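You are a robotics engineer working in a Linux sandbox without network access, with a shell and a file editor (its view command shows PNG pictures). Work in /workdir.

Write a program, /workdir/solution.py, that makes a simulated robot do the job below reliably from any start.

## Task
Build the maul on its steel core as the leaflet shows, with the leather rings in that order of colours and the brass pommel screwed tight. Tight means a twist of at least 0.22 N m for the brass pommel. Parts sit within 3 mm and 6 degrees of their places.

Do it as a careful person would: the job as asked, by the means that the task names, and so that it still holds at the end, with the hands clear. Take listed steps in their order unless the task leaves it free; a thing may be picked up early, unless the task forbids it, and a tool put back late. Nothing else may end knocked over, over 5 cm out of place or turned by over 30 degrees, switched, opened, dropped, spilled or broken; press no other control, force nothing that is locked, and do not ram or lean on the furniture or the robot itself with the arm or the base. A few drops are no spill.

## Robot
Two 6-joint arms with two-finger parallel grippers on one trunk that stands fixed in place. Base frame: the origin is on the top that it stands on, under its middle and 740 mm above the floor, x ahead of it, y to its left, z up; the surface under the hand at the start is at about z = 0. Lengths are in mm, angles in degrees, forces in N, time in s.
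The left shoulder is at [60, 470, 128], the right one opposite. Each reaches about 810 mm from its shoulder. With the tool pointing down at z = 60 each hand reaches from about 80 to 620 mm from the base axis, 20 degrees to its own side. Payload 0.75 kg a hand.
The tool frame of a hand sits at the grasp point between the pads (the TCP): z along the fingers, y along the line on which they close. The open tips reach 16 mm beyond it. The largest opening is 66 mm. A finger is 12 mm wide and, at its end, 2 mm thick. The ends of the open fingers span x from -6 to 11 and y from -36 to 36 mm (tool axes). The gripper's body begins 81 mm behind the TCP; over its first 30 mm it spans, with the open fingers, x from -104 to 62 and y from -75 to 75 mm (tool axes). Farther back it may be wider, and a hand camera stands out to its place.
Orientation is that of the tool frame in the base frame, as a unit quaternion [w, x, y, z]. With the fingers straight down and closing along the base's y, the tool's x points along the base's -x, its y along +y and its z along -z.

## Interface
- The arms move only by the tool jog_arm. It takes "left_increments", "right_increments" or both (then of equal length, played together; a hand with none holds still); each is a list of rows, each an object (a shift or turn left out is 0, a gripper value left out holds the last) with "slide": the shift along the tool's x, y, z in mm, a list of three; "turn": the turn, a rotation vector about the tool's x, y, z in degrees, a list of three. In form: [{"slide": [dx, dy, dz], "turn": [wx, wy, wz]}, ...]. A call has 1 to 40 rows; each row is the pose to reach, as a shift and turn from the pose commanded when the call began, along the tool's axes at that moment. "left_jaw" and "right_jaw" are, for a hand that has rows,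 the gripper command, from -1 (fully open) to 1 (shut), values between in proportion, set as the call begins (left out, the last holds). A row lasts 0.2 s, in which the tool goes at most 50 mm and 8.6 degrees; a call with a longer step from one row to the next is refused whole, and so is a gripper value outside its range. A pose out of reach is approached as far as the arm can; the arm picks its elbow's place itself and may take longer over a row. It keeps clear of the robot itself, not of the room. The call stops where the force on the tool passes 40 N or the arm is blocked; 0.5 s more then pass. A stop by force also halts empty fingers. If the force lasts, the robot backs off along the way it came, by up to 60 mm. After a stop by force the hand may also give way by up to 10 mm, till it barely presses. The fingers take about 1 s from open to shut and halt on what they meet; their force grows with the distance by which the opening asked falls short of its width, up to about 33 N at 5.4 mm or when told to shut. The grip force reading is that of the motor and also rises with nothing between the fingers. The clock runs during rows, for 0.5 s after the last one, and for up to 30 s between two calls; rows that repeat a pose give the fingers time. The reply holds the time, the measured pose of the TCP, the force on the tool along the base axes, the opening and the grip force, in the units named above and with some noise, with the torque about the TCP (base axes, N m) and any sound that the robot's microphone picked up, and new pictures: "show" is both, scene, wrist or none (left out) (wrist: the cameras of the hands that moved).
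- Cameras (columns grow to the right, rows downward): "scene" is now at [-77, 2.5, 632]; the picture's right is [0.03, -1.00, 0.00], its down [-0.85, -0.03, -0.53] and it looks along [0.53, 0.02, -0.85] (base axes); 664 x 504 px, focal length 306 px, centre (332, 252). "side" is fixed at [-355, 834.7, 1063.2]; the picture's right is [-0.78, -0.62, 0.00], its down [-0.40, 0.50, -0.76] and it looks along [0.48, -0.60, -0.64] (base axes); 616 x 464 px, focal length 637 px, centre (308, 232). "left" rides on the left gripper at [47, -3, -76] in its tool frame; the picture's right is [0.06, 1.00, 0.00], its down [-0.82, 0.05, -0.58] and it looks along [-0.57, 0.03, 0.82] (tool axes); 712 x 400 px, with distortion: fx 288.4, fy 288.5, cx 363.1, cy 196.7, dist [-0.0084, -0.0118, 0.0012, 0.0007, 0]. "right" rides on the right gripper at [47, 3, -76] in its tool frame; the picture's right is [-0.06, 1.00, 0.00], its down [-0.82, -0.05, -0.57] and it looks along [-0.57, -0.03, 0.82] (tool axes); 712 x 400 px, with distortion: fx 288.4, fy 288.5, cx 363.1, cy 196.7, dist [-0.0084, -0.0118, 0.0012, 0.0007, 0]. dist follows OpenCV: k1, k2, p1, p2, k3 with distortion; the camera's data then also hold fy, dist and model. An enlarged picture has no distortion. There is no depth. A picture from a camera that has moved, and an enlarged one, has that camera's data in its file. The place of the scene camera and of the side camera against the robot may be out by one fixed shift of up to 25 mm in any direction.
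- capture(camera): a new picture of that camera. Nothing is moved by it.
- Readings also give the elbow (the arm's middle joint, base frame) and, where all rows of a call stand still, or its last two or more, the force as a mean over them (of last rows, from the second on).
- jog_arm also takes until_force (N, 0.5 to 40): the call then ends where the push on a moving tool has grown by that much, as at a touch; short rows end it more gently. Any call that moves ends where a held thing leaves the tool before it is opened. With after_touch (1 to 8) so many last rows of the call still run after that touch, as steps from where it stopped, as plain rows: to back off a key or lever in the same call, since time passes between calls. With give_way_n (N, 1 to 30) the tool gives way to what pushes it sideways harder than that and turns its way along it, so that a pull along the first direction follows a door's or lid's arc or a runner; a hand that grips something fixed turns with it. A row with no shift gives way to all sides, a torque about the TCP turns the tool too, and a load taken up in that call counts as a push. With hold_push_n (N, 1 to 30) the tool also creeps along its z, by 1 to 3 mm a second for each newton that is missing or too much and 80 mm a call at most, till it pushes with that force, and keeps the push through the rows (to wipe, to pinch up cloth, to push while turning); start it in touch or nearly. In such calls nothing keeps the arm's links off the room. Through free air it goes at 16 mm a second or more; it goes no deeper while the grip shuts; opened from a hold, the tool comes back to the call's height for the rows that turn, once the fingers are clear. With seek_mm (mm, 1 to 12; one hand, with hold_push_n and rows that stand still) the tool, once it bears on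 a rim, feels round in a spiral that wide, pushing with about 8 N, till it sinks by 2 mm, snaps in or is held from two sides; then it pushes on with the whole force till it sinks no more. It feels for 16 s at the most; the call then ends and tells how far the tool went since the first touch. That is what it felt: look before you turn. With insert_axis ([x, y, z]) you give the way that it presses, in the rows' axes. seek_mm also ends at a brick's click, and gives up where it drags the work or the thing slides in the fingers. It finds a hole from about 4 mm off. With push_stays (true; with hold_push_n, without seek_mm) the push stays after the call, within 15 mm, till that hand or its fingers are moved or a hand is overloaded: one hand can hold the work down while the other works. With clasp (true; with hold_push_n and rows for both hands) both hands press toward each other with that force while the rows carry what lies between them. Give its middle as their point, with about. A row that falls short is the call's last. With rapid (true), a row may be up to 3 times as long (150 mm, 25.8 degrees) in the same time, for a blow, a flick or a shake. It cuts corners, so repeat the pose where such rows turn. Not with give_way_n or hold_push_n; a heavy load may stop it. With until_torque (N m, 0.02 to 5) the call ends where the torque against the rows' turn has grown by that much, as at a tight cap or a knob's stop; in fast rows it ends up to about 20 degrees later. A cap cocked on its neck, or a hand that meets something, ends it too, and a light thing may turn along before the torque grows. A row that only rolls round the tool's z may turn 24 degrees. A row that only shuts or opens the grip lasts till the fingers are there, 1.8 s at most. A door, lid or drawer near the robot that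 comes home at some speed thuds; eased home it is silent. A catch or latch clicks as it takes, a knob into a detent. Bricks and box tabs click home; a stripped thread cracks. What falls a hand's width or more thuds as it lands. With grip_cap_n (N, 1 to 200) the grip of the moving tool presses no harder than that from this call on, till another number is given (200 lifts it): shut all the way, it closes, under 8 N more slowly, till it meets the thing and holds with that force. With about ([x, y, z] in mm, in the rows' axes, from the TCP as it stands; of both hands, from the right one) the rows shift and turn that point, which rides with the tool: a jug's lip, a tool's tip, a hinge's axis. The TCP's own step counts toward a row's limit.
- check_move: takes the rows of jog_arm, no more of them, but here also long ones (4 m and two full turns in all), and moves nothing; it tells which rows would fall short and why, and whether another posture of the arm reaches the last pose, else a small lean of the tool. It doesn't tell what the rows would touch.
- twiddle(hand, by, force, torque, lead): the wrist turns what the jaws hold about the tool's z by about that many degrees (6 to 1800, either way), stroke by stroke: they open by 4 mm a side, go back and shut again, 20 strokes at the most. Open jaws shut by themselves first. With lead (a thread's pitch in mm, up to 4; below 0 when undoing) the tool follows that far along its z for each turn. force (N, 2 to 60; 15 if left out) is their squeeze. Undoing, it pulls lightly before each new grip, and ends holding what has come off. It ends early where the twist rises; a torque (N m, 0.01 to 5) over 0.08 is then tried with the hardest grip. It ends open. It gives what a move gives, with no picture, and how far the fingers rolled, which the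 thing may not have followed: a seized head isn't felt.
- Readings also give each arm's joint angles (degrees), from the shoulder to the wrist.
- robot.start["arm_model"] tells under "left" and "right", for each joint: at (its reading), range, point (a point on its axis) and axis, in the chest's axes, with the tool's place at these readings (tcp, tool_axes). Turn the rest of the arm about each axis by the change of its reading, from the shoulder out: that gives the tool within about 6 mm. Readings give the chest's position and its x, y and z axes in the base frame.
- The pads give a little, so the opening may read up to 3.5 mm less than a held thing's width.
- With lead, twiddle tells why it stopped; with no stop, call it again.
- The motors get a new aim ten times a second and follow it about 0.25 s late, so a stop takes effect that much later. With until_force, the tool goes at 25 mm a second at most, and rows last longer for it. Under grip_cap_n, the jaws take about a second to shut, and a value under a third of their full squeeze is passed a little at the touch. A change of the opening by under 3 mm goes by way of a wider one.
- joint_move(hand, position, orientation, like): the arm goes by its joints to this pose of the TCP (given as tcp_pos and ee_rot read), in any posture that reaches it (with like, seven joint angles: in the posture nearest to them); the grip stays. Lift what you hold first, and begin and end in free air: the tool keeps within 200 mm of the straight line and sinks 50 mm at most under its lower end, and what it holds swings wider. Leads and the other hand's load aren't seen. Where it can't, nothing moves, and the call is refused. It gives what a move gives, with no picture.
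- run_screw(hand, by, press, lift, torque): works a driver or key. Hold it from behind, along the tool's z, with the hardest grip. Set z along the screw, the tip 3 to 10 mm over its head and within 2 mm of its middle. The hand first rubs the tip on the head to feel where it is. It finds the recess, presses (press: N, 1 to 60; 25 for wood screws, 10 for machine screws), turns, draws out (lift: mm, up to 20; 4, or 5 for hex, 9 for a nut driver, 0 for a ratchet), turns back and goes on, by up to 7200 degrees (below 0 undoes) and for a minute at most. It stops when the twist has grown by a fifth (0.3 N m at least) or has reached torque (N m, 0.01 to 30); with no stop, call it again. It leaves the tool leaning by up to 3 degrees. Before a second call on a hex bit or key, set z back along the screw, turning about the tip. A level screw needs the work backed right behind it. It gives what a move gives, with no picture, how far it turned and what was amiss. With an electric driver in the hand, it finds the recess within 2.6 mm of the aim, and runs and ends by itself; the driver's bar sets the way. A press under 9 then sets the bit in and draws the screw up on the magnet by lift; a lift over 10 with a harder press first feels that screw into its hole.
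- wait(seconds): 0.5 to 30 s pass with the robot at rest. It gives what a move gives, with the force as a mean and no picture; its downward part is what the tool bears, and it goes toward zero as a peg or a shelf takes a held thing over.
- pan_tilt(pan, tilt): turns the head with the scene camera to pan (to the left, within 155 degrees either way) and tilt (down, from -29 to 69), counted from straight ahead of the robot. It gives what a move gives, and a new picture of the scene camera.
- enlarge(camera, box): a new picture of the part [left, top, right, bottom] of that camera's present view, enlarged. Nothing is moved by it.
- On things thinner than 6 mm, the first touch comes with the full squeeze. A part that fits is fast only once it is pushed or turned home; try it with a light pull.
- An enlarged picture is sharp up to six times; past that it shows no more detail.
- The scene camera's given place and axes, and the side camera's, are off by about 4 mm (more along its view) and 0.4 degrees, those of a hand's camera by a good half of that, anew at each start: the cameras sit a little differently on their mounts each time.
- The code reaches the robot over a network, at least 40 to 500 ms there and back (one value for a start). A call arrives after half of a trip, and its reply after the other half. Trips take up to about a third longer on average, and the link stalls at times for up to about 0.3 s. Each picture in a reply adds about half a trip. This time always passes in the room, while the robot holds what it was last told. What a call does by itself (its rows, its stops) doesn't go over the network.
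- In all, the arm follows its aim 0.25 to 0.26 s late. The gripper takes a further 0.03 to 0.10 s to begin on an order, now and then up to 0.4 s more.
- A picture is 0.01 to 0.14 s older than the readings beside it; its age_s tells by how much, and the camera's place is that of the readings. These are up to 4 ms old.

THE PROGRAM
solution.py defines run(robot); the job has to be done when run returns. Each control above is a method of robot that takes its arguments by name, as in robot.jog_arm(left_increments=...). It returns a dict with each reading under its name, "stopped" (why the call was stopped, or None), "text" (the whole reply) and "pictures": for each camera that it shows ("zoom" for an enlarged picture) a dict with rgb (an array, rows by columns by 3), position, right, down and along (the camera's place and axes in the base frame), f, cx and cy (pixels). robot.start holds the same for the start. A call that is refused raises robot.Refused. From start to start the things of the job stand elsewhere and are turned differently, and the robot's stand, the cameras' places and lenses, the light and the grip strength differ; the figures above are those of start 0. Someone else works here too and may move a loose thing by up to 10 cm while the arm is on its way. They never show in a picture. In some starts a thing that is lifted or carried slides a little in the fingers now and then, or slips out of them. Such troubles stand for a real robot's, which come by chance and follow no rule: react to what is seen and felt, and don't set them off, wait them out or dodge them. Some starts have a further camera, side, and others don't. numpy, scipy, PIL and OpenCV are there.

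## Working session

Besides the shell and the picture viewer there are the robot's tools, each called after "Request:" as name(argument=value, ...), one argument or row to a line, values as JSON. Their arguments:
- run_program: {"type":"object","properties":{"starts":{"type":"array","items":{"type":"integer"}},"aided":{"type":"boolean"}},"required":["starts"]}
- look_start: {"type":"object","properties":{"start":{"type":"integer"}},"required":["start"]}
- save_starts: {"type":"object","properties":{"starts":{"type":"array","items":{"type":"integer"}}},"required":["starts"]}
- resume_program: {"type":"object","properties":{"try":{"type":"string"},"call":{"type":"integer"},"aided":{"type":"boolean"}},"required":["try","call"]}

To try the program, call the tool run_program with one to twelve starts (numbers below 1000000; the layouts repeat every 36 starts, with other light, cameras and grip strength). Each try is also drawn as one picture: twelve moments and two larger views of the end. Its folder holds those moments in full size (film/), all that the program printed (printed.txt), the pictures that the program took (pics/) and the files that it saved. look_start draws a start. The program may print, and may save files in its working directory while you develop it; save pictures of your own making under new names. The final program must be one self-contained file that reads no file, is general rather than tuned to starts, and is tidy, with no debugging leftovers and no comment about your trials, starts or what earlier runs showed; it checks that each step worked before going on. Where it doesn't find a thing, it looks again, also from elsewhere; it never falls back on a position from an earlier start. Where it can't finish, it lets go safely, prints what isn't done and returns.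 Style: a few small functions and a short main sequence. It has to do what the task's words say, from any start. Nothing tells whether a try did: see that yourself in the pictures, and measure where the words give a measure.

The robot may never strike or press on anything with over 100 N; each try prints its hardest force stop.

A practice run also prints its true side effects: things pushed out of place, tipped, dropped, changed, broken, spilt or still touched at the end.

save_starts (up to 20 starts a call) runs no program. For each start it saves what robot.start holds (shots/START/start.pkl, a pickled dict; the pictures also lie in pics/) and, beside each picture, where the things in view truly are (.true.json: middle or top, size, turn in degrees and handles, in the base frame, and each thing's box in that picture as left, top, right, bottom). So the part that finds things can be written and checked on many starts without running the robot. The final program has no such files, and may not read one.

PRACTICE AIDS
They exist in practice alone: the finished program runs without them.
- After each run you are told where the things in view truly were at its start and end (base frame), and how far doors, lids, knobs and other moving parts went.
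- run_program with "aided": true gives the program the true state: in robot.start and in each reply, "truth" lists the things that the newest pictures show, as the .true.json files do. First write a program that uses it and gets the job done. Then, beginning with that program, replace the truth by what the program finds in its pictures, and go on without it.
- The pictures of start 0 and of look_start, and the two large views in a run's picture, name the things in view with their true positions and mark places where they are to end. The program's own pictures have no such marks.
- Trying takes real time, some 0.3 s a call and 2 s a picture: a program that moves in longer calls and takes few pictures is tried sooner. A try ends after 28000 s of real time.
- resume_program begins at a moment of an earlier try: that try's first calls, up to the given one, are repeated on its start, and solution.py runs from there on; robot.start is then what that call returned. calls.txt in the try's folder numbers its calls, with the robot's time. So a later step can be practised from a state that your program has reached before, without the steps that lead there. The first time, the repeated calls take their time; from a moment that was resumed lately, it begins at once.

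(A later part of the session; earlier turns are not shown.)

Request:
run_program(
  starts=[43,40,42,45,48,49,54,72,73,77,80,89],
  aided=true,
)

```text
start 43: the program ran to its end; ended at 418 s after 194 calls; force stops 0; side effects: none; picture: runs/040_start43/film.png
truly, at the start (base frame, mm): maul head middle [170.0, 77.0, 40.0], turned -175.0 degrees; brass guard middle [435.0, -187.0, 14.0], turned -77.0 degrees; leather grip ring middle [430.0, -14.0, 16.0], turned -22.0 degrees; leather grip ring middle [259.0, 162.0, 21.0], turned 66.0 degrees; leather grip ring middle [219.0, -293.0, 21.0], turned 40.0 degrees; leather grip ring middle [236.0, 227.0, 21.0], turned 119.0 degrees; leather grip ring middle [368.0, -277.0, 21.0], turned 71.0 degrees; leather grip ring middle [279.0, -71.0, 21.0], turned -107.0 degrees; ferrule middle [408.0, 71.0, 17.0], turned 111.0 degrees; brass pommel middle [416.0, -94.0, 23.0], turned -84.0 degrees; maul core middle [310.0, 5.0, 122.0], turned -90.0 degrees; maul kit board middle [310.0, 5.0, 12.0], turned -90.0 degrees; leaflet middle [557.0, 293.0, 133.0], turned -91.0 degrees; polishing cloth middle [331.0, -499.0, 15.0], its own corners [[406.0, -494.0, 1.0], [331.0, -450.0, 8.0], [192.0, -444.0, 1.0], [358.0, -573.0, 1.0]], 32% lying open
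truly, at the end (base frame, mm): maul head middle [311.0, -120.0, 47.0], turned 53.0 degrees; brass guard middle [459.0, -162.0, 14.0], turned -95.0 degrees; leather grip ring middle [459.0, -10.0, 16.0], turned -90.0 degrees; leather grip ring middle [289.0, 196.0, 21.0], turned 65.0 degrees; leather grip ring middle [242.0, -258.0, 21.0], turned 39.0 degrees; leather grip ring middle [267.0, 261.0, 21.0], turned 118.0 degrees; leather grip ring middle [391.0, -245.0, 21.0], turned 70.0 degrees; leather grip ring middle [306.0, -37.0, 21.0], turned -108.0 degrees; ferrule middle [437.0, 102.0, 17.0], turned 110.0 degrees; brass pommel middle [442.0, -63.0, 23.0], turned -85.0 degrees; polishing cloth middle [304.0, 483.0, 15.0], its own corners [[346.0, 429.0, 1.0], [384.0, 554.0, 1.0], [378.0, 555.0, 1.0], [205.0, 511.0, 1.0]], 36% lying open; leaflet middle [557.0, 293.0, 133.0], turned -91.0 degrees; polishing cloth middle [331.0, -499.0, 15.0], its own corners [[406.0, -494.0, 1.0], [331.0, -450.0, 8.0], [192.0, -444.0, 1.0], [358.0, -573.0, 1.0]], 32% lying open; maul core middle [348.0, 48.0, 125.0], turned -91.0 degrees; maul kit board middle [338.0, 38.0, 12.0], turned -91.0 degrees
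Setback: the head does not show over the core.
Setback: the head is not where it was.
Setback: the head does not show over the core.
Setback: the head does not show over the core.
Stopped: the head cannot be got onto the core. Still to do: fit the head, fit the brass guard, fit the leather ring, fit the leather ring, fit the leather ring, fit the leather ring, fit the leather ring, fit the leather ring, fit the ferrule, fit the brass pommel, screw the pommel tight.

start 40: the program ran to its end; ended at 158 s after 78 calls; force stops 0; side effects: none; picture: runs/040_start40/film.png
truly, at the start (base frame, mm): maul head middle [294.0, 285.0, 40.0], turned -163.0 degrees; brass guard middle [228.0, -125.0, 13.0], turned -74.0 degrees; leather grip ring middle [337.0, -218.0, 21.0], turned 144.0 degrees; leather grip ring middle [401.0, 18.0, 21.0], turned 131.0 degrees; leather grip ring middle [263.0, 71.0, 21.0], turned -20.0 degrees; leather grip ring middle [499.0, 207.0, 9.0], turned -165.0 degrees; leather grip ring middle [411.0, 104.0, 21.0], turned 18.0 degrees; leather grip ring middle [401.0, 248.0, 21.0], turned 70.0 degrees; ferrule middle [340.0, 76.0, 17.0], turned -127.0 degrees; brass pommel middle [295.0, -84.0, 23.0], turned -173.0 degrees; maul core middle [360.0, -45.0, 122.0], turned -90.0 degrees; maul kit board middle [360.0, -45.0, 12.0], turned -90.0 degrees; polishing cloth middle [355.0, 433.0, 15.0], its own corners [[396.0, 379.0, 1.0], [434.0, 504.0, 1.0], [428.0, 505.0, 1.0], [255.0, 462.0, 1.0]], 36% lying open; leaflet middle [639.0, 252.0, 133.0], turned -92.0 degrees
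truly, at the end (base frame, mm): maul head middle [360.0, -45.0, 59.0], turned -112.0 degrees; brass guard middle [228.0, -125.0, 13.0], turned -74.0 degrees; leather grip ring middle [337.0, -218.0, 21.0], turned 144.0 degrees; leather grip ring middle [401.0, 18.0, 21.0], turned 131.0 degrees; leather grip ring middle [263.0, 71.0, 21.0], turned -20.0 degrees; leather grip ring middle [499.0, 207.0, 9.0], turned -165.0 degrees; leather grip ring middle [411.0, 104.0, 21.0], turned 18.0 degrees; leather grip ring middle [401.0, 248.0, 21.0], turned 70.0 degrees; ferrule middle [340.0, 76.0, 17.0], turned -127.0 degrees; brass pommel middle [295.0, -84.0, 23.0], turned -173.0 degrees; maul core middle [360.0, -44.0, 122.0], turned -90.0 degrees; maul kit board middle [360.0, -45.0, 12.0], turned -90.0 degrees; leaflet middle [639.0, 252.0, 133.0], turned -92.0 degrees
Setback: the head is not where it was.
CRASH

start 42: the program ran to its end; ended at 153 s after 72 calls; force stops 0; side effects: none; picture: runs/040_start42/film.png
truly, at the start (base frame, mm): maul head middle [388.0, 138.0, 47.0], turned 125.0 degrees; brass guard middle [157.0, -208.0, 7.0], turned -151.0 degrees; leather grip ring middle [310.0, -130.0, 21.0], turned -143.0 degrees; leather grip ring middle [226.0, -43.0, 21.0], turned 154.0 degrees; leather grip ring middle [451.0, -135.0, 9.0], turned -25.0 degrees; leather grip ring middle [440.0, -37.0, 9.0], turned 95.0 degrees; leather grip ring middle [175.0, -127.0, 9.0], turned 131.0 degrees; leather grip ring middle [418.0, 30.0, 21.0], turned -37.0 degrees; ferrule middle [163.0, 231.0, 5.0], turned 172.0 degrees; brass pommel middle [376.0, -190.0, 23.0], turned 132.0 degrees; maul core middle [310.0, -45.0, 122.0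], turned -90.0 degrees; maul kit board middle [310.0, -45.0, 12.0], turned -90.0 degrees; leaflet middle [578.0, 319.0, 133.0], turned -88.0 degrees; polishing cloth middle [305.0, 433.0, 15.0], its own corners [[346.0, 379.0, 1.0], [384.0, 504.0, 1.0], [378.0, 505.0, 1.0], [205.0, 461.0, 1.0]], 36% lying open
truly, at the end (base frame, mm): maul head middle [309.0, -45.0, 59.0], turned -164.0 degrees; brass guard middle [157.0, -208.0, 7.0], turned -151.0 degrees; leather grip ring middle [310.0, -130.0, 21.0], turned -143.0 degrees; leather grip ring middle [226.0, -43.0, 21.0], turned 154.0 degrees; leather grip ring middle [451.0, -135.0, 9.0], turned -25.0 degrees; leather grip ring middle [440.0, -37.0, 9.0], turned 95.0 degrees; leather grip ring middle [175.0, -127.0, 9.0], turned 131.0 degrees; leather grip ring middle [418.0, 30.0, 21.0], turned -37.0 degrees; ferrule middle [163.0, 231.0, 5.0], turned 172.0 degrees; brass pommel middle [376.0, -190.0, 23.0], turned 132.0 degrees; maul core middle [310.0, -45.0, 122.0], turned -90.0 degrees; maul kit board middle [310.0, -45.0, 12.0], turned -90.0 degrees; leaflet middle [578.0, 319.0, 133.0], turned -88.0 degrees
CRASH

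start 45: the program ran to its end; ended at 153 s after 70 calls; force stops 0; side effects: none; picture: runs/040_start45/film.png
truly, at the start (base frame, mm): maul head middle [164.0, 286.0, 35.0], turned -135.0 degrees; brass guard middle [298.0, -21.0, 19.0], turned 76.0 degrees; leather grip ring middle [313.0, -268.0, 16.0], turned 178.0 degrees; leather grip ring middle [431.0, 166.0, 15.0], turned -90.0 degrees; leather grip ring middle [361.0, -38.0, 21.0], turned 90.0 degrees; leather grip ring middle [381.0, -92.0, 21.0], turned -71.0 degrees; leather grip ring middle [167.0, -173.0, 9.0], turned 127.0 degrees; leather grip ring middle [317.0, 251.0, 21.0], turned 28.0 degrees; ferrule middle [201.0, 202.0, 17.0], turned -99.0 degrees; brass pommel middle [175.0, 125.0, 11.0], turned -61.0 degrees; maul core middle [310.0, 55.0, 122.0], turned -90.0 degrees; maul kit board middle [310.0, 55.0, 12.0], turned -90.0 degrees; leaflet middle [568.0, 324.0, 133.0], turned -94.0 degrees
truly, at the end (base frame, mm): maul head middle [310.0, 55.0, 59.0], turned 86.0 degrees; brass guard middle [298.0, -21.0, 19.0], turned 76.0 degrees; leather grip ring middle [313.0, -268.0, 16.0], turned 178.0 degrees; leather grip ring middle [431.0, 166.0, 15.0], turned -90.0 degrees; leather grip ring middle [361.0, -38.0, 21.0], turned 90.0 degrees; leather grip ring middle [381.0, -92.0, 21.0], turned -71.0 degrees; leather grip ring middle [167.0, -173.0, 9.0], turned 127.0 degrees; leather grip ring middle [317.0, 251.0, 21.0], turned 28.0 degrees; ferrule middle [201.0, 202.0, 17.0], turned -99.0 degrees; brass pommel middle [175.0, 125.0, 11.0], turned -61.0 degrees; maul core middle [310.0, 55.0, 122.0], turned -90.0 degrees; maul kit board middle [310.0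, 55.0, 12.0], turned -90.0 degrees; leaflet middle [568.0, 324.0, 133.0], turned -94.0 degrees
CRASH

start 48: the program ran to its end; ended at 141 s after 68 calls; force stops 0; side effects: none; picture: runs/040_start48/film.png
truly, at the start (base frame, mm): maul head middle [131.0, 169.0, 26.0], turned 98.0 degrees; brass guard middle [186.0, -187.0, 14.0], turned 18.0 degrees; leather grip ring middle [332.0, -233.0, 21.0], turned 80.0 degrees; leather grip ring middle [340.0, 124.0, 21.0], turned -20.0 degrees; leather grip ring middle [447.0, -74.0, 9.0], turned 60.0 degrees; leather grip ring middle [361.0, 381.0, 9.0], turned 87.0 degrees; leather grip ring middle [241.0, -97.0, 21.0], turned -153.0 degrees; leather grip ring middle [347.0, 279.0, 21.0], turned -112.0 degrees; ferrule middle [366.0, 211.0, 17.0], turned 135.0 degrees; brass pommel middle [318.0, -116.0, 23.0], turned 88.0 degrees; maul core middle [310.0, 55.0, 122.0], turned -90.0 degrees; maul kit board middle [310.0, 55.0, 12.0], turned -90.0 degrees; leaflet middle [584.0, 317.0, 133.0], turned -92.0 degrees; polishing cloth middle [331.0, -449.0, 15.0], its own corners [[405.0, -444.0, 1.0], [331.0, -400.0, 8.0], [192.0, -394.0, 1.0], [358.0, -523.0, 1.0]], 32% lying open
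truly, at the end (base frame, mm): maul head middle [310.0, 55.0, 59.0], turned 147.0 degrees; brass guard middle [186.0, -187.0, 14.0], turned 18.0 degrees; leather grip ring middle [332.0, -233.0, 21.0], turned 80.0 degrees; leather grip ring middle [340.0, 124.0, 21.0], turned -20.0 degrees; leather grip ring middle [447.0, -74.0, 9.0], turned 60.0 degrees; leather grip ring middle [361.0, 381.0, 9.0], turned 87.0 degrees; leather grip ring middle [241.0, -97.0, 21.0], turned -153.0 degrees; leather grip ring middle [347.0, 279.0, 21.0], turned -112.0 degrees; ferrule middle [366.0, 211.0, 17.0], turned 135.0 degrees; brass pommel middle [318.0, -116.0, 23.0], turned 88.0 degrees; maul core middle [310.0, 55.0, 122.0], turned -90.0 degrees; maul kit board middle [310.0, 55.0, 12.0], turned -90.0 degrees; leaflet middle [584.0, 317.0, 133.0], turned -92.0 degrees
CRASH

start 49: the program ran to its end; ended at 157 s after 70 calls; force stops 0; side effects: none; picture: runs/040_start49/film.png
truly, at the start (base frame, mm): maul head middle [216.0, 226.0, 35.0], turned -87.0 degrees; brass guard middle [368.0, -281.0, 19.0], turned -70.0 degrees; leather grip ring middle [239.0, -252.0, 15.0], turned 13.0 degrees; leather grip ring middle [392.0, -142.0, 21.0], turned -62.0 degrees; leather grip ring middle [300.0, -242.0, 21.0], turned -168.0 degrees; leather grip ring middle [480.0, -5.0, 16.0], turned -162.0 degrees; leather grip ring middle [292.0, -67.0, 21.0], turned 38.0 degrees; leather grip ring middle [367.0, 224.0, 21.0], turned 17.0 degrees; ferrule middle [175.0, -57.0, 5.0], turned 155.0 degrees; brass pommel middle [495.0, -157.0, 11.0], turned -13.0 degrees; maul core middle [360.0, 5.0, 122.0], turned -90.0 degrees; maul kit board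 middle [360.0, 5.0, 12.0], turned -90.0 degrees; polishing cloth middle [381.0, -499.0, 15.0], its own corners [[456.0, -494.0, 1.0], [381.0, -450.0, 8.0], [242.0, -444.0, 1.0], [408.0, -573.0, 1.0]], 32% lying open
truly, at the end (base frame, mm): maul head middle [360.0, 6.0, 59.0], turned 68.0 degrees; brass guard middle [368.0, -281.0, 19.0], turned -70.0 degrees; leather grip ring middle [239.0, -252.0, 15.0], turned 13.0 degrees; leather grip ring middle [392.0, -142.0, 21.0], turned -62.0 degrees; leather grip ring middle [300.0, -242.0, 21.0], turned -168.0 degrees; leather grip ring middle [480.0, -5.0, 16.0], turned -162.0 degrees; leather grip ring middle [292.0, -67.0, 21.0], turned 38.0 degrees; leather grip ring middle [367.0, 224.0, 21.0], turned 17.0 degrees; ferrule middle [175.0, -57.0, 5.0], turned 155.0 degrees; brass pommel middle [495.0, -157.0, 11.0], turned -13.0 degrees; maul core middle [360.0, 5.0, 122.0], turned -90.0 degrees; maul kit board middle [360.0, 5.0, 12.0], turned -90.0 degrees; leaflet middle [589.0, 379.0, 133.0], turned -89.0 degrees
CRASH

start 54: the program ran to its end; ended at 138 s after 71 calls; force stops 0; side effects: none; picture: runs/040_start54/film.png
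truly, at the start (base frame, mm): maul head middle [452.0, 17.0, 35.0], turned -21.0 degrees; brass guard middle [165.0, -196.0, 7.0], turned 135.0 degrees; leather grip ring middle [397.0, 165.0, 21.0], turned -95.0 degrees; leather grip ring middle [217.0, 121.0, 21.0], turned -51.0 degrees; leather grip ring middle [413.0, -194.0, 21.0], turned 51.0 degrees; leather grip ring middle [162.0, 160.0, 9.0], turned 3.0 degrees; leather grip ring middle [233.0, -280.0, 9.0], turned -22.0 degrees; leather grip ring middle [162.0, 44.0, 9.0], turned 135.0 degrees; ferrule middle [278.0, -51.0, 17.0], turned 0.0 degrees; brass pommel middle [434.0, -86.0, 17.0], turned 74.0 degrees; maul core middle [310.0, 55.0, 122.0], turned -90.0 degrees; maul kit board middle [310.0, 55.0, 12.0], turned -90.0 degrees; polishing cloth middle [331.0, -449.0, 15.0], its own corners [[406.0, -444.0, 1.0], [331.0, -400.0, 8.0], [192.0, -394.0, 1.0], [358.0, -523.0, 1.0]], 32% lying open; leaflet middle [558.0, 424.0, 133.0], turned -87.0 degrees
truly, at the end (base frame, mm): maul head middle [310.0, 56.0, 59.0], turned -31.0 degrees; brass guard middle [165.0, -196.0, 7.0], turned 135.0 degrees; leather grip ring middle [397.0, 165.0, 21.0], turned -95.0 degrees; leather grip ring middle [217.0, 121.0, 21.0], turned -51.0 degrees; leather grip ring middle [413.0, -194.0, 21.0], turned 51.0 degrees; leather grip ring middle [162.0, 160.0, 9.0], turned 3.0 degrees; leather grip ring middle [233.0, -280.0, 9.0], turned -22.0 degrees; leather grip ring middle [162.0, 44.0, 9.0], turned 135.0 degrees; ferrule middle [278.0, -51.0, 17.0], turned 0.0 degrees; brass pommel middle [434.0, -86.0, 17.0], turned 74.0 degrees; maul core middle [310.0, 55.0, 122.0], turned -90.0 degrees; maul kit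 board middle [310.0, 55.0, 12.0], turned -90.0 degrees; leaflet middle [558.0, 424.0, 133.0], turned -87.0 degrees; polishing cloth middle [331.0, -449.0, 15.0], its own corners [[406.0, -444.0, 1.0], [331.0, -400.0, 8.0], [192.0, -394.0, 1.0], [358.0, -523.0, 1.0]], 32% lying open
CRASH

start 72: the program ran to its end; ended at 168 s after 92 calls; force stops 0; side effects: none; picture: runs/040_start72/film.png
truly, at the start (base frame, mm): maul head middle [140.0, -102.0, 26.0], turned -91.0 degrees; brass guard middle [321.0, -203.0, 19.0], turned 94.0 degrees; leather grip ring middle [157.0, -168.0, 9.0], turned -74.0 degrees; leather grip ring middle [333.0, 219.0, 21.0], turned -163.0 degrees; leather grip ring middle [435.0, -7.0, 14.0], turned 119.0 degrees; leather grip ring middle [226.0, 1.0, 21.0], turned -54.0 degrees; leather grip ring middle [351.0, -363.0, 9.0], turned 60.0 degrees; leather grip ring middle [201.0, 94.0, 21.0], turned -66.0 degrees; ferrule middle [459.0, -161.0, 5.0], turned -111.0 degrees; brass pommel middle [187.0, -248.0, 18.0], turned -77.0 degrees; polishing cloth middle [305.0, 433.0, 15.0], its own corners [[346.0, 379.0, 1.0], [384.0, 504.0, 1.0], [378.0, 505.0, 1.0], [205.0, 461.0, 1.0]], 36% lying open; leaflet middle [578.0, 307.0, 133.0], turned -86.0 degrees; maul core middle [310.0, -45.0, 122.0], turned -90.0 degrees; polishing cloth middle [331.0, -549.0, 15.0], its own corners [[406.0, -544.0, 1.0], [331.0, -500.0, 8.0], [192.0, -494.0, 1.0], [358.0, -623.0, 1.0]], 32% lying open; maul kit board middle [310.0, -45.0, 12.0], turned -90.0 degrees
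truly, at the end (base frame, mm): maul head middle [310.0, -45.0, 59.0], turned 44.0 degrees; brass guard middle [321.0, -203.0, 19.0], turned 94.0 degrees; leather grip ring middle [157.0, -168.0, 9.0], turned -74.0 degrees; leather grip ring middle [333.0, 219.0, 21.0], turned -163.0 degrees; leather grip ring middle [435.0, -7.0, 14.0], turned 119.0 degrees; leather grip ring middle [226.0, 1.0, 21.0], turned -54.0 degrees; leather grip ring middle [351.0, -363.0, 9.0], turned 60.0 degrees; leather grip ring middle [201.0, 94.0, 21.0], turned -66.0 degrees; ferrule middle [459.0, -161.0, 5.0], turned -111.0 degrees; brass pommel middle [187.0, -248.0, 18.0], turned -77.0 degrees; maul core middle [310.0, -45.0, 122.0], turned -90.0 degrees; maul kit board middle [310.0, -45.0, 12.0], turned -90.0 degrees; leaflet middle [578.0, 307.0, 133.0], turned -86.0 degrees
CRASH

start 73: the program ran to its end; ended at 148 s after 72 calls; force stops 0; side effects: none; picture: runs/040_start73/film.png
truly, at the start (base frame, mm): maul head middle [401.0, -159.0, 47.0], turned 165.0 degrees; brass guard middle [223.0, -285.0, 19.0], turned -56.0 degrees; leather grip ring middle [191.0, 123.0, 16.0], turned -131.0 degrees; leather grip ring middle [289.0, 17.0, 21.0], turned -158.0 degrees; leather grip ring middle [282.0, -133.0, 21.0], turned -52.0 degrees; leather grip ring middle [183.0, -115.0, 9.0], turned 26.0 degrees; leather grip ring middle [352.0, -331.0, 21.0], turned 91.0 degrees; leather grip ring middle [407.0, 12.0, 21.0], turned -69.0 degrees; ferrule middle [185.0, 276.0, 5.0], turned -51.0 degrees; brass pommel middle [318.0, -226.0, 23.0], turned 16.0 degrees; maul core middle [310.0, -45.0, 122.0], turned -90.0 degrees; maul kit board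 middle [310.0, -45.0, 12.0], turned -90.0 degrees; leaflet middle [569.0, 325.0, 133.0], turned -94.0 degrees; polishing cloth middle [305.0, 433.0, 15.0], its own corners [[346.0, 379.0, 1.0], [384.0, 504.0, 1.0], [378.0, 505.0, 1.0], [205.0, 461.0, 1.0]], 36% lying open; polishing cloth middle [331.0, -549.0, 15.0], its own corners [[406.0, -544.0, 1.0], [331.0, -500.0, 8.0], [192.0, -494.0, 1.0], [358.0, -623.0, 1.0]], 32% lying open
truly, at the end (base frame, mm): maul head middle [310.0, -45.0, 59.0], turned 165.0 degrees; brass guard middle [223.0, -285.0, 19.0], turned -56.0 degrees; leather grip ring middle [191.0, 123.0, 16.0], turned -131.0 degrees; leather grip ring middle [289.0, 17.0, 21.0], turned -158.0 degrees; leather grip ring middle [282.0, -133.0, 21.0], turned -52.0 degrees; leather grip ring middle [183.0, -115.0, 9.0], turned 26.0 degrees; leather grip ring middle [352.0, -331.0, 21.0], turned 91.0 degrees; leather grip ring middle [407.0, 12.0, 21.0], turned -69.0 degrees; ferrule middle [185.0, 276.0, 5.0], turned -51.0 degrees; brass pommel middle [318.0, -226.0, 23.0], turned 16.0 degrees; maul core middle [310.0, -45.0, 122.0], turned -90.0 degrees; maul kit board middle [310.0, -45.0, 12.0], turned -90.0 degrees; polishing cloth middle [305.0, 433.0, 15.0], its own corners [[346.0, 379.0, 1.0], [384.0, 504.0, 1.0], [378.0, 505.0, 1.0], [205.0, 461.0, 1.0]], 36% lying open
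CRASH

start 77: the program ran to its end; ended at 140 s after 71 calls; force stops 0; side effects: maul head is still touched; picture: runs/040_start77/film.png
truly, at the start (base frame, mm): maul head middle [192.0, 41.0, 27.0], turned -97.0 degrees; brass guard middle [245.0, -336.0, 17.0], turned -58.0 degrees; leather grip ring middle [407.0, 31.0, 21.0], turned 24.0 degrees; leather grip ring middle [223.0, -186.0, 9.0], turned 53.0 degrees; leather grip ring middle [422.0, -151.0, 21.0], turned 178.0 degrees; leather grip ring middle [291.0, -140.0, 21.0], turned -167.0 degrees; leather grip ring middle [480.0, -249.0, 16.0], turned -140.0 degrees; leather grip ring middle [434.0, -90.0, 21.0], turned 46.0 degrees; ferrule middle [429.0, 261.0, 14.0], turned 31.0 degrees; brass pommel middle [366.0, -206.0, 23.0], turned -90.0 degrees; maul core middle [360.0, -45.0, 122.0], turned -90.0 degrees; maul kit board middle [360.0, -45.0, 12.0], turned -90.0 degrees; leaflet middle [595.0, 190.0, 133.0], turned -93.0 degrees; polishing cloth middle [355.0, 433.0, 15.0], its own corners [[396.0, 379.0, 1.0], [434.0, 504.0, 1.0], [428.0, 505.0, 1.0], [255.0, 462.0, 1.0]], 36% lying open
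truly, at the end (base frame, mm): maul head middle [362.0, -43.0, 60.0], turned 147.0 degrees; brass guard middle [245.0, -336.0, 17.0], turned -58.0 degrees; leather grip ring middle [407.0, 32.0, 21.0], turned 24.0 degrees; leather grip ring middle [223.0, -186.0, 9.0], turned 53.0 degrees; leather grip ring middle [422.0, -150.0, 21.0], turned 178.0 degrees; leather grip ring middle [291.0, -139.0, 21.0], turned -167.0 degrees; leather grip ring middle [481.0, -249.0, 16.0], turned -141.0 degrees; leather grip ring middle [434.0, -89.0, 21.0], turned 46.0 degrees; ferrule middle [429.0, 262.0, 14.0], turned 30.0 degrees; brass pommel middle [366.0, -205.0, 23.0], turned -90.0 degrees; maul core middle [363.0, -43.0, 122.0], turned -90.0 degrees; maul kit board middle [360.0, -44.0, 12.0], turned -90.0 degrees; leaflet middle [595.0, 190.0, 133.0], turned -93.0 degrees
CRASH

start 80: the program ran to its end; ended at 146 s after 74 calls; force stops 0; side effects: none; picture: runs/040_start80/film.png
truly, at the start (base frame, mm): maul head middle [386.0, 263.0, 47.0], turned 47.0 degrees; brass guard middle [210.0, -72.0, 7.0], turned 105.0 degrees; leather grip ring middle [350.0, -78.0, 21.0], turned 119.0 degrees; leather grip ring middle [479.0, -81.0, 16.0], turned -36.0 degrees; leather grip ring middle [210.0, -185.0, 9.0], turned -115.0 degrees; leather grip ring middle [461.0, 199.0, 21.0], turned 76.0 degrees; leather grip ring middle [275.0, -77.0, 21.0], turned 50.0 degrees; leather grip ring middle [341.0, 180.0, 21.0], turned -168.0 degrees; ferrule middle [245.0, 110.0, 14.0], turned -119.0 degrees; brass pommel middle [359.0, -159.0, 23.0], turned 142.0 degrees; maul core middle [360.0, 5.0, 122.0], turned -90.0 degrees; maul kit board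 middle [360.0, 5.0, 12.0], turned -90.0 degrees; leaflet middle [597.0, 352.0, 133.0], turned -88.0 degrees; polishing cloth middle [354.0, 483.0, 15.0], its own corners [[396.0, 429.0, 1.0], [434.0, 554.0, 1.0], [428.0, 555.0, 1.0], [255.0, 512.0, 1.0]], 36% lying open
truly, at the end (base frame, mm): maul head middle [360.0, 5.0, 59.0], turned 0.0 degrees; brass guard middle [210.0, -72.0, 7.0], turned 105.0 degrees; leather grip ring middle [350.0, -78.0, 21.0], turned 119.0 degrees; leather grip ring middle [479.0, -81.0, 16.0], turned -36.0 degrees; leather grip ring middle [210.0, -185.0, 9.0], turned -115.0 degrees; leather grip ring middle [461.0, 199.0, 21.0], turned 76.0 degrees; leather grip ring middle [275.0, -77.0, 21.0], turned 50.0 degrees; leather grip ring middle [341.0, 180.0, 21.0], turned -168.0 degrees; ferrule middle [245.0, 110.0, 14.0], turned -119.0 degrees; brass pommel middle [359.0, -159.0, 23.0], turned 142.0 degrees; maul core middle [360.0, 5.0, 122.0], turned -90.0 degrees; maul kit board middle [360.0, 5.0, 12.0], turned -90.0 degrees; leaflet middle [597.0, 352.0, 133.0], turned -88.0 degrees
CRASH

start 89: the program ran to its end; ended at 170 s after 95 calls; force stops 0; side effects: none; picture: runs/040_start89/film.png
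truly, at the start (base frame, mm): maul head middle [469.0, 340.0, 40.0], turned 161.0 degrees; brass guard middle [189.0, -4.0, 15.0], turned 121.0 degrees; leather grip ring middle [432.0, -186.0, 15.0], turned -63.0 degrees; leather grip ring middle [393.0, 79.0, 21.0], turned -145.0 degrees; leather grip ring middle [211.0, -147.0, 21.0], turned 175.0 degrees; leather grip ring middle [309.0, 364.0, 16.0], turned 173.0 degrees; leather grip ring middle [292.0, 132.0, 21.0], turned 10.0 degrees; leather grip ring middle [182.0, 148.0, 9.0], turned 86.0 degrees; ferrule middle [218.0, 359.0, 15.0], turned 84.0 degrees; brass pommel middle [325.0, -34.0, 23.0], turned -179.0 degrees; maul core middle [310.0, 55.0, 122.0], turned -90.0 degrees; maul kit board middle [310.0, 55.0, 12.0], turned -90.0 degrees; leaflet middle [588.0, 383.0, 133.0], turned -88.0 degrees; polishing cloth middle [304.0, 533.0, 15.0], its own corners [[346.0, 479.0, 1.0], [384.0, 604.0, 1.0], [378.0, 605.0, 1.0], [205.0, 561.0, 1.0]], 36% lying open
truly, at the end (base frame, mm): maul head middle [310.0, 55.0, 59.0], turned 81.0 degrees; brass guard middle [189.0, -4.0, 15.0], turned 121.0 degrees; leather grip ring middle [432.0, -186.0, 15.0], turned -63.0 degrees; leather grip ring middle [393.0, 79.0, 21.0], turned -145.0 degrees; leather grip ring middle [211.0, -147.0, 21.0], turned 175.0 degrees; leather grip ring middle [309.0, 364.0, 16.0], turned 173.0 degrees; leather grip ring middle [292.0, 132.0, 21.0], turned 10.0 degrees; leather grip ring middle [182.0, 148.0, 9.0], turned 86.0 degrees; ferrule middle [218.0, 359.0, 15.0], turned 84.0 degrees; brass pommel middle [325.0, -34.0, 23.0], turned -179.0 degrees; maul core middle [310.0, 55.0, 122.0], turned -90.0 degrees; maul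 kit board middle [310.0, 55.0, 12.0], turned -90.0 degrees; leaflet middle [588.0, 383.0, 133.0], turned -88.0 degrees
CRASH
```

```bash
cd /workdir; tail -14 runs/040_start42/log.txt | cut -c1-200; cut -c1-300 runs/040_start43/log.txt | sed -n 1,110p; echo; tail -42 runs/040_start77/log.txt | cut -c1-250 | head -20
```

```text
  File "solution.py", line 1318, in add_part
    thread(bench, hand)
    ~~~~~~^^^^^^^^^^^^^
  File "solution.py", line 1410, in g
    m = after(r, *a, **k)
  File "solution.py", line 1434, in <lambda>
    wrap(g, 'thread', lambda r, b, h: (at(h.pose() @ mouth_of(h.load)) - (*b.tip[:2], b.top), h.reading('wrist_force')))
                                                     ~~~~~~~~^^^^^^^^
  File "solution.py", line 1088, in mouth_of
    z = -axis_of(load.pose) * np.sign(load.pose[2, 2] + load.pose[0, 2])
                 ^^^^^^^^^
AttributeError: 'NoneType' object has no attribute 'pose'

  72  152.5 END real 388 cpu 50
   1    0.0   find_fingers left True [ 1.1 -1.4 -0.3]
   4    7.8   find_fingers right True [ 2.7  0.3 -2.7]
  27   15.1   survey head 96 [338.2  38.9 231. ] 13 {0: ([184, 81, 35], 0, 2.8), 1: ([461, -161, 14], 21, 1.6), 2: ([307, -37, 20], 0, 2.2), 3: ([289, 197, 20], 0, 2.3), 4: ([244, -259, 20], 0, 2.2), 5: ([267, 262, 20], 0, 2.3), 6: ([392, -245, 20], 0, 1.7), 7: ([453, -9, 18], 52, 1.4), 8: ([437, 10
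  29   53.9      d001 find_tip<<genexpr> left tip 0.39 exp [308.8  44.7 203. ] off [ 17.2 -31.3   1.2] 3.5  core tilt 10 0.6s
  29   53.9      d002 find_tip<<genexpr> left tip 0.33 exp [308.8  44.7 233. ] off [17.9 -5.7 18. ] 2.7  core tilt 10 0.5s
  29   53.9      d003 find_tip<<genexpr> left tip 0.45 exp [338.2  38.9 201. ] off [-4.3 -0.1 16.6] 3.8  core tilt 10 0.7s
  29   53.9      d004 find_tip<<genexpr> left tip 0.46 exp [338.2  38.9 231. ] off [ -5.2  -6.7 -12.4] 4.7  core tilt 10 0.6s
  29   53.9      d005 find_tip<<genexpr> left tip 0.20 exp [367.6  33.2 199. ] off [ -0.2   8.5 -21.2] 0.3  core tilt 10 0.6s
  29   53.9      d006 find_tip<<genexpr> left tip 0.27 exp [367.6  33.2 229. ] off [-22.8   2.8 -10.4] 3.9  core tilt 10 0.6s
  29   53.9   learn_sag left [-20.   6. 106. -57.  70. 108.] [-0.3 -0.5 -0.9  1.4  0.2  2.7]
  31   63.6      d007 find_tip<<genexpr> left tip 0.12 exp [318.2  16.6 202.6] off [ 1.2 27.5 -9.2] 1.8  core tilt 10 0.6s
  31   63.6      d008 find_tip<<genexpr> left tip 0.11 exp [318.2  16.6 232.6] off [ 11.3 -10.6  24. ] 0.4  core tilt 10 0.5s
  31   63.6      d009 find_tip<<genexpr> left tip 0.51 exp [338.2  38.9 201. ] off [12.1  5.5  3.1] 1.6  core tilt 10 0.5s
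  31   63.6      d010 find_tip<<genexpr> left tip 0.50 exp [338.2  38.9 231. ] off [ 19.8   0.9 -11.3] 2.0  core tilt 10 0.5s
  31   63.6      d011 find_tip<<genexpr> left tip 0.52 exp [358.2  61.2 199.4] off [ -8.1 -16.8   3.1] 1.6  core tilt 10 0.6s
  31   63.6      d012 find_tip<<genexpr> left tip 0.51 exp [358.2  61.2 229.4] off [ -0.4 -21.3  -8.9] 2.1  core tilt 10 0.6s
  31   63.6   learn_sag left [-78. -19. 136.  62.  30. -77.] [-0.6  2.  -0.8  2.2 -0.8  4.1]
  33   70.2      d013 find_tip<<genexpr> left tip 0.21 exp [314.2  21.  202.1] off [  2.5 -15.2   9.4] 0.5  core tilt 10 0.7s
  33   70.2      d014 find_tip<<genexpr> left tip 0.21 exp [314.2  21.  232.1] off [  2.2 -13.9 -19.5] 0.4  core tilt 10 0.6s
  33   70.2      d015 find_tip<<genexpr> left tip 0.28 exp [338.2  38.9 201. ] off [ 23.8   1.5 -22.7] 2.1  core tilt 10 0.6s
  33   70.2      d016 find_tip<<genexpr> left tip 0.22 exp [338.2  38.9 231. ] off [ 11.1  15.3 -15.8] 2.0  core tilt 10 0.6s
  33   70.2      d017 find_tip<<genexpr> left tip 0.59 exp [362.2  56.9 199.9] off [ 8.4  3.7 19.3] 1.7  core tilt 10 0.6s
  33   70.2      d018 find_tip<<genexpr> left tip 0.68 exp [362.2  56.9 229.9] off [10.2  3.6  2.3] 2.4  core tilt 10 0.6s
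  33   70.2   learn_sag left [-62.   4.  84.   1.  55.   1.] [-4.9  1.8 -1.   1.9 -0.6  5.6]
  35   78.1      d019 find_tip<<genexpr> left tip 0.24 exp [309.   31.9 201.5] off [ -7.3 -13.9  -4.4] 1.3  core tilt 10 0.5s
  35   78.1      d020 find_tip<<genexpr> left tip 0.29 exp [309.   31.9 231.5] off [12.7 51.2 -4.5] 4.7  core tilt 10 0.4s
  35   78.1      d021 find_tip<<genexpr> left tip 0.48 exp [338.2  38.9 201. ] off [  1.9 -12.   -6.6] 3.7  core tilt 10 0.4s
  35   78.1      d022 find_tip<<genexpr> left tip 0.75 exp [338.2  38.9 231. ] off [-1.7 19.9 -9.8] 4.6  core tilt 10 0.4s
  35   78.1      d023 find_tip<<genexpr> left tip 0.34 exp [367.4  45.9 200.5] off [-20.9  -0.6  11.9] 1.1  core tilt 10 0.6s
  35   78.1      d024 find_tip<<genexpr> left tip 0.34 exp [367.4  45.9 230.5] off [-18.2 -13.7 -22.9] 2.3  core tilt 10 0.5s
  35   78.1   learn_sag left [-16. -26. 104. -20.  89.  65.] [-2.2 -1.  -1.8  2.  -1.7  5. ]
  37   87.1      d025 find_tip<<genexpr> right tip 0.60 exp [367.6  44.5 199.4] off [-4.8 47.8 13.1] 1.3  core tilt 10 0.4s
  37   87.1      d026 find_tip<<genexpr> right tip 0.60 exp [367.6  44.5 229.4] off [ -4.8  48.1 -16.9] 1.3  core tilt 10 0.5s
  37   87.1      d027 find_tip<<genexpr> right tip 0.35 exp [338.2  38.9 201. ] off [-13.1  21.1   4.8] 0.6  core tilt 10 0.5s
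  37   87.1      d028 find_tip<<genexpr> right tip 0.44 exp [338.2  38.9 231. ] off [ -8.4 -28.3  10.6] 1.0  core tilt 10 0.4s
  37   87.1      d029 find_tip<<genexpr> right tip 0.38 exp [308.8  33.3 202.6] off [13.2 38.2  4.2] 2.0  core tilt 10 0.4s
  37   87.1      d030 find_tip<<genexpr> right tip 0.51 exp [308.8  33.3 232.6] off [-21.1  17.   26.5] 1.4  core tilt 10 0.5s
  39   95.5      d031 find_tip<<genexpr> right tip 0.28 exp [358.   16.4 199.6] off [-12.   15.6   5.4] 2.7  core tilt 10 0.6s
  39   95.5      d032 find_tip<<genexpr> right tip 0.30 exp [358.   16.4 229.6] off [-14.3  15.6  -2.8] 1.1  core tilt 10 0.4s
  39   95.5      d033 find_tip<<genexpr> right tip 0.49 exp [338.2  38.9 201. ] off [19.3 18.4  3.9] 5.1  core tilt 10 0.4s
  39   95.5      d034 find_tip<<genexpr> right tip 0.59 exp [338.2  38.9 231. ] off [24.6 27.6 -6. ] 6.4  core tilt 10 0.4s
  39   95.5      d035 find_tip<<genexpr> right tip 0.40 exp [318.4  61.4 202.4] off [ 16.7 -12.2   2.3] 4.4  core tilt 10 0.4s
  39   95.5      d036 find_tip<<genexpr> right tip 0.44 exp [318.4  61.4 232.4] off [ 27.   -0.5 -15.6] 4.5  core tilt 10 0.4s
  39   95.5   learn_sag right [ 80.  -6. 121. -61.  31.  87.] [-0.3 -0.2 -0.4  2.9  0.6  2.9]
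  41  101.7      d037 find_tip<<genexpr> right tip 0.48 exp [363.8  23.2 200.2] off [ 12.3  45.3 -24.1] 1.2  core tilt 10 0.4s
  41  101.7      d038 find_tip<<genexpr> right tip 0.59 exp [363.8  23.2 230.2] off [ -9.1  28.5 -34.3] 3.4  core tilt 10 0.4s
  41  101.7      d039 find_tip<<genexpr> right tip 0.60 exp [338.2  38.9 201. ] off [ 15.  15. -11.] 1.0  core tilt 10 0.4s
  41  101.7      d040 find_tip<<genexpr> right tip 0.83 exp [338.2  38.9 231. ] off [23.9 24.2 -3.3] 1.2  core tilt 10 0.4s
  41  101.7      d041 find_tip<<genexpr> right tip 0.24 exp [312.7  54.6 201.8] off [ 20.3 -13.3  24.7] 2.3  core tilt 10 0.5s
  41  101.7      d042 find_tip<<genexpr> right tip 0.23 exp [312.7  54.6 231.8] off [ 12.6 -26.9   8.4] 1.2  core tilt 10 0.5s
  41  101.7   learn_sag right [63. 18. 67. -1. 61.  0.] [ 0.5 -0.1  0.5  2.6  2.   2.4]
  43  108.1      d043 find_tip<<genexpr> right tip 0.33 exp [367.4  32.  200.3] off [-24.2 -35.6  15.6] 2.2  core tilt 10 0.5s
  43  108.1      d044 find_tip<<genexpr> right tip 0.29 exp [367.4  32.  230.3] off [-12.5  13.6 -25.5] 2.1  core tilt 10 0.4s
  43  108.1      d045 find_tip<<genexpr> right tip 0.55 exp [338.2  38.9 201. ] off [  5.5  -1.1 -10.5] 5.7  core tilt 10 0.4s
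  43  108.1      d046 find_tip<<genexpr> right tip 0.36 exp [338.2  38.9 231. ] off [-3.5 -7.5 -7.2] 0.3  core tilt 10 0.4s
  43  108.1      d047 find_tip<<genexpr> right tip 0.42 exp [309.   45.8 201.7] off [-21.5  12.9   1.8] 2.8  core tilt 10 0.4s
  43  108.1      d048 find_tip<<genexpr> right tip 0.57 exp [309.   45.8 231.7] off [-24.4 -48.2   8.3] 2.8  core tilt 10 0.4s
  43  108.1   learn_sag right [ 34. -21.  99.  15.  81. -50.] [ 2.1 -1.3 -0.8  0.9 -0.3 -0.3]
  43  108.1   get_set [338.2  38.9 231. ] [459.  295.4   7.6]
  50  108.1   survey head 96 [338.2  38.9 231. ] 15 {0: ([184, 81, 35], 0, 2.8), 1: ([461, -161, 14], 21, 1.6), 2: ([307, -37, 20], 0, 2.2), 3: ([289, 197, 20], 0, 2.3), 4: ([244, -259, 20], 0, 2.2), 5: ([267, 262, 20], 0, 2.3), 6: ([392, -245, 20], 0, 1.7), 7: ([453, -9, 18], 52, 1.4), 8: ([437, 10
  50  108.1   next_part ok
  50  108.1   plan_grasp ===== 0 head left [-67.  39.  71. -10. 103. 163.] lean 35
  52  128.1      d049 sight_part<pick left head 0.72 exp [184.4  81.2  35. ] off [ 3.7 -4.3  3.5] 1.4 true [184.  81.  35.] tilt 0 core tilt 10 0.3s
  52  128.1   learn_sag left [-67.  39.  63. -10. 112. 162.] [-1.6  0.  -0.6  1.7  0.1  3.4]
  54  131.8   settle left True [ 0.3  0.6 -3.9] 0.2
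  55  131.8      d050 sight_part<pick left head 0.75 exp [184.4  81.2  35. ] off [-0.2  0.1  0.1] 0.3 true [184.  81.  35.] tilt 0 core tilt 10 0.3s
  55  131.8   learn_sag left [-67.  39.  67. -10. 108. 163.] [-1.6  0.  -0.7  1.7  0.1  3.3]
  58  137.2   settle left True [-0.3  0.1 -0.8] 0.4
  59  139.1   grip left 0 52.6 21.8
  61  140.8      d051 sight_part<check_load left head 0.84 exp [193.   71.   76.1] off [0.8 0.7 0.1] 0.1 true [194.  72.  76.] tilt 0 core tilt 9 0.3s
  61  140.8   check_load [33.  -1.  48.5] [-32.7   0.  -47.1]
  61  140.8   pick ok
  64  151.8   settle left True [-1.9  0.2 -1.7] 0.3
  66  154.5      d052 find_tip<sight_over_core right tip 0.43 exp [338.2  38.9 231. ] off [ -8.4 -25.7   7.3] 2.0  core tilt 9 0.4s
  66  154.5      d053 sight_over_core<g right head 0.28 exp [326.3  27.4 324.8] off [15.7  5.1 14.6] 1.6 true [362.  65. 305.] tilt 8 core tilt 9 0.3s
  66  154.5   SETBACK in sight_over_core the head does not show over the core
  66  154.5   SETBACK in enter the head does not show over the core
  66  154.5   SETBACK in thread the head does not show over the core
  71  169.0   settle left True [0.3 0.4 0.7] 0.2
  72  170.3   grip left 66 66.0 0.1
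  75  182.0   stand_back ok
  76  182.0      d054 shows_stacked<<genexpr> scene head 0.14 exp [338.2  38.9  59. ] off [-30.4  -9.8  28.5] 0.3 true [184.  82.  35.] tilt 0 core tilt 9 0.2s
  77  182.0      d055 shows_stacked<<genexpr> left head 0.14 exp [338.2  38.9  59. ] off [-12.9  14.3  -1.2] 0.1 true [184.  82.  35.] tilt 0 core tilt 9 0.2s
  78  182.0      d056 shows_stacked<<genexpr> right head 0.17 exp [338.2  38.9  59. ] off [-8.7 -9.1  2.3] 0.2 true [184.  82.  35.] tilt 0 core tilt 9 0.2s
  78  182.0   check_stack False 0 core tilt 9
  85  182.0   survey head 96 [338.2  38.9 231. ] 17 {0: ([185, 82, 35], 0, 2.8), 1: ([461, -161, 14], 21, 1.6), 2: ([307, -37, 20], 0, 2.2), 3: ([289, 197, 20], 0, 2.3), 4: ([244, -259, 20], 0, 2.2), 5: ([267, 262, 20], 0, 2.3), 6: ([392, -245, 20], 0, 1.7), 7: ([453, -9, 18], 52, 1.4), 8: ([437, 10
  85  182.0   next_part ok
  85  182.0   plan_grasp ===== 0 head left [ -78.   38.   73.   13.  102. -159.] lean 35
  87  202.2      d057 sight_part<pick left head 0.80 exp [185.   82.2  35. ] off [-3.  -4.9 -7.2] 2.4 true [184.  82.  35.] tilt 0 core tilt 9 0.4s
  87  202.2   learn_sag left [ -79.   37.   65.   13.  111. -158.] [-1.6  0.5 -0.4  2.  -0.1  4.1]
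  89  206.4   settle left True [ 0.3 -0.7 -3.3] 0.3
  90  206.4      d058 sight_part<pick left head 0.76 exp [185.   82.2  35. ] off [ 0.5 -1.  -0.4] 2.6 true [184.  82.  35.] tilt 0 core tilt 9 0.3s
  90  206.4   learn_sag left [ -78.   37.   70.   12.  105. -159.] [-1.4 -0.1  0.4  1.5 -0.6  3.5]
  95  215.0   settle left True [-0.5 -0.8  0.5] 0.5
  96  216.8   grip left 0 52.6 21.8
  98  218.6      d059 sight_part<check_load left head 0.78 exp [182.7  68.4  75.3] off [ 0.3 -0.2  0.6] 2.3 true [183.  68.  76.] tilt 0 core tilt 9 0.4s
  98  218.6   check_load [32.5  0.4 46.6] [-31.5  -0.7 -47.9]
  98  218.6   pick ok
  98  218.6   standing_place ok
 102  230.8   settle left True [-0.3  0.1 -0.7] 0.9
 103  232.2   grip left 66 66.0 0.0
 105  240.2   stand_back ok
 106  240.2      d060 shows_stacked<<genexpr> scene head 0.12 exp [338.2  38.9  59. ] off [-19.7  -9.1   9.6] 0.2 true [ 312. -119.   47.] tilt 0 core tilt 9 0.3s
 107  240.2      d061 shows_stacked<<genexpr> left head 0.14 exp [338.2  38.9  59. ] off [ -5.6 -16.  -11.9] 0.2 true [ 312. -119.   47.] tilt 0 core tilt 9 0.2s
 108  240.2      d062 shows_stacked<<genexpr> right head 0.16 exp [338.2  38.9  59. ] off [-7.1 -2.5 -4. ] 0.1 true [ 312. -119.   47.] tilt 0 core tilt 9 0.3s
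 108  240.2   check_stack False 0 core tilt 9
 114  240.2   survey head 96 [338.2  38.9 231. ] 20 {0: ([313, -119, 47], 0, 2.6), 1: ([461, -161, 14], 21, 1.6), 2: ([307, -37, 20], 0, 2.2), 3: ([289, 197, 20], 0, 2.3), 4: ([244, -259, 20], 0, 2.2), 5: ([267, 262, 20], 0, 2.3), 6: ([392, -245, 20], 0, 1.7), 7: ([453, -9, 18], 52, 1.4), 8: ([437, 
 114  240.2   next_part ok
 114  240.2   plan_grasp ===== 0 head left [-66.  40.  66.  -4.  39.   6.] lean 35
 116  257.7      d063 sight_part<pick left head 0.23 exp [ 313.5 -118.9   47. ] off [11.5 10.  -1.9] 6.1 true [ 312. -119.   47.] tilt 0 core tilt 9 0.4s

  48  100.5   settle left True [ 0.1  0.3 -0.1] 0.3
  49  102.1   grip left 0 52.2 31.5
  51  103.6      d051 sight_part<check_load left head 0.74 exp [205.4  43.7  61.6] off [-0.5  0.1  0. ] 0.6 true [205.  44.  62.] tilt 90 core tilt 0 0.3s
  51  103.6   check_load [42.7  0.3 38.2] [-43.6   0.2 -37.2]
  51  103.6   pick ok
  55  112.2   settle left True [ 1.5  0.6 -0.2] 0.3
  57  114.7      d052 find_tip<sight_over_core right tip 0.79 exp [360.3 -44.3 231. ] off [-0.3  6.7  1.7] 0.2  core tilt 0 0.4s
  57  114.7      d053 sight_over_core<g right head 0.79 exp [360.  -44.5 293.1] off [ 1.7 -5.1  0.8] 2.8 true [358. -42. 294.] tilt 179 core tilt 0 0.3s
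  59  120.6      d054 find_tip<sight_over_core right tip 0.62 exp [360.3 -44.3 231. ] off [1.  1.  0.8] 0.1  core tilt 0 0.6s
  59  120.6      d055 sight_over_core<g right head 0.74 exp [359.  -43.8 294. ] off [-6.  -2.3  0.3] 1.0 true [358. -42. 295.] tilt 179 core tilt 0 0.4s
  59  120.6   sight_over_core [41.3  1.4 34.3] [-43.2  -0.3 -37.6] now [358.8 -41.5 297. ]
  64  127.7   settle left True [-0.2  0.1  2.7] 0.3
  65  129.4   enter True (0, 0) [ -0.2   0.6 -16.9] [ 1.9 -4.8  6.1]
  70  138.4   settle left True [2.3 1.7 1.2] 0.9
  71  139.7   grip left 66 66.0 0.1
  71  139.7 Traceback (most recent call last):
  File "solution.py", line 1452, in run
    try: _f(robot)
         ~~^^^^^^^
  File "solution.py", line 1358, in run
```

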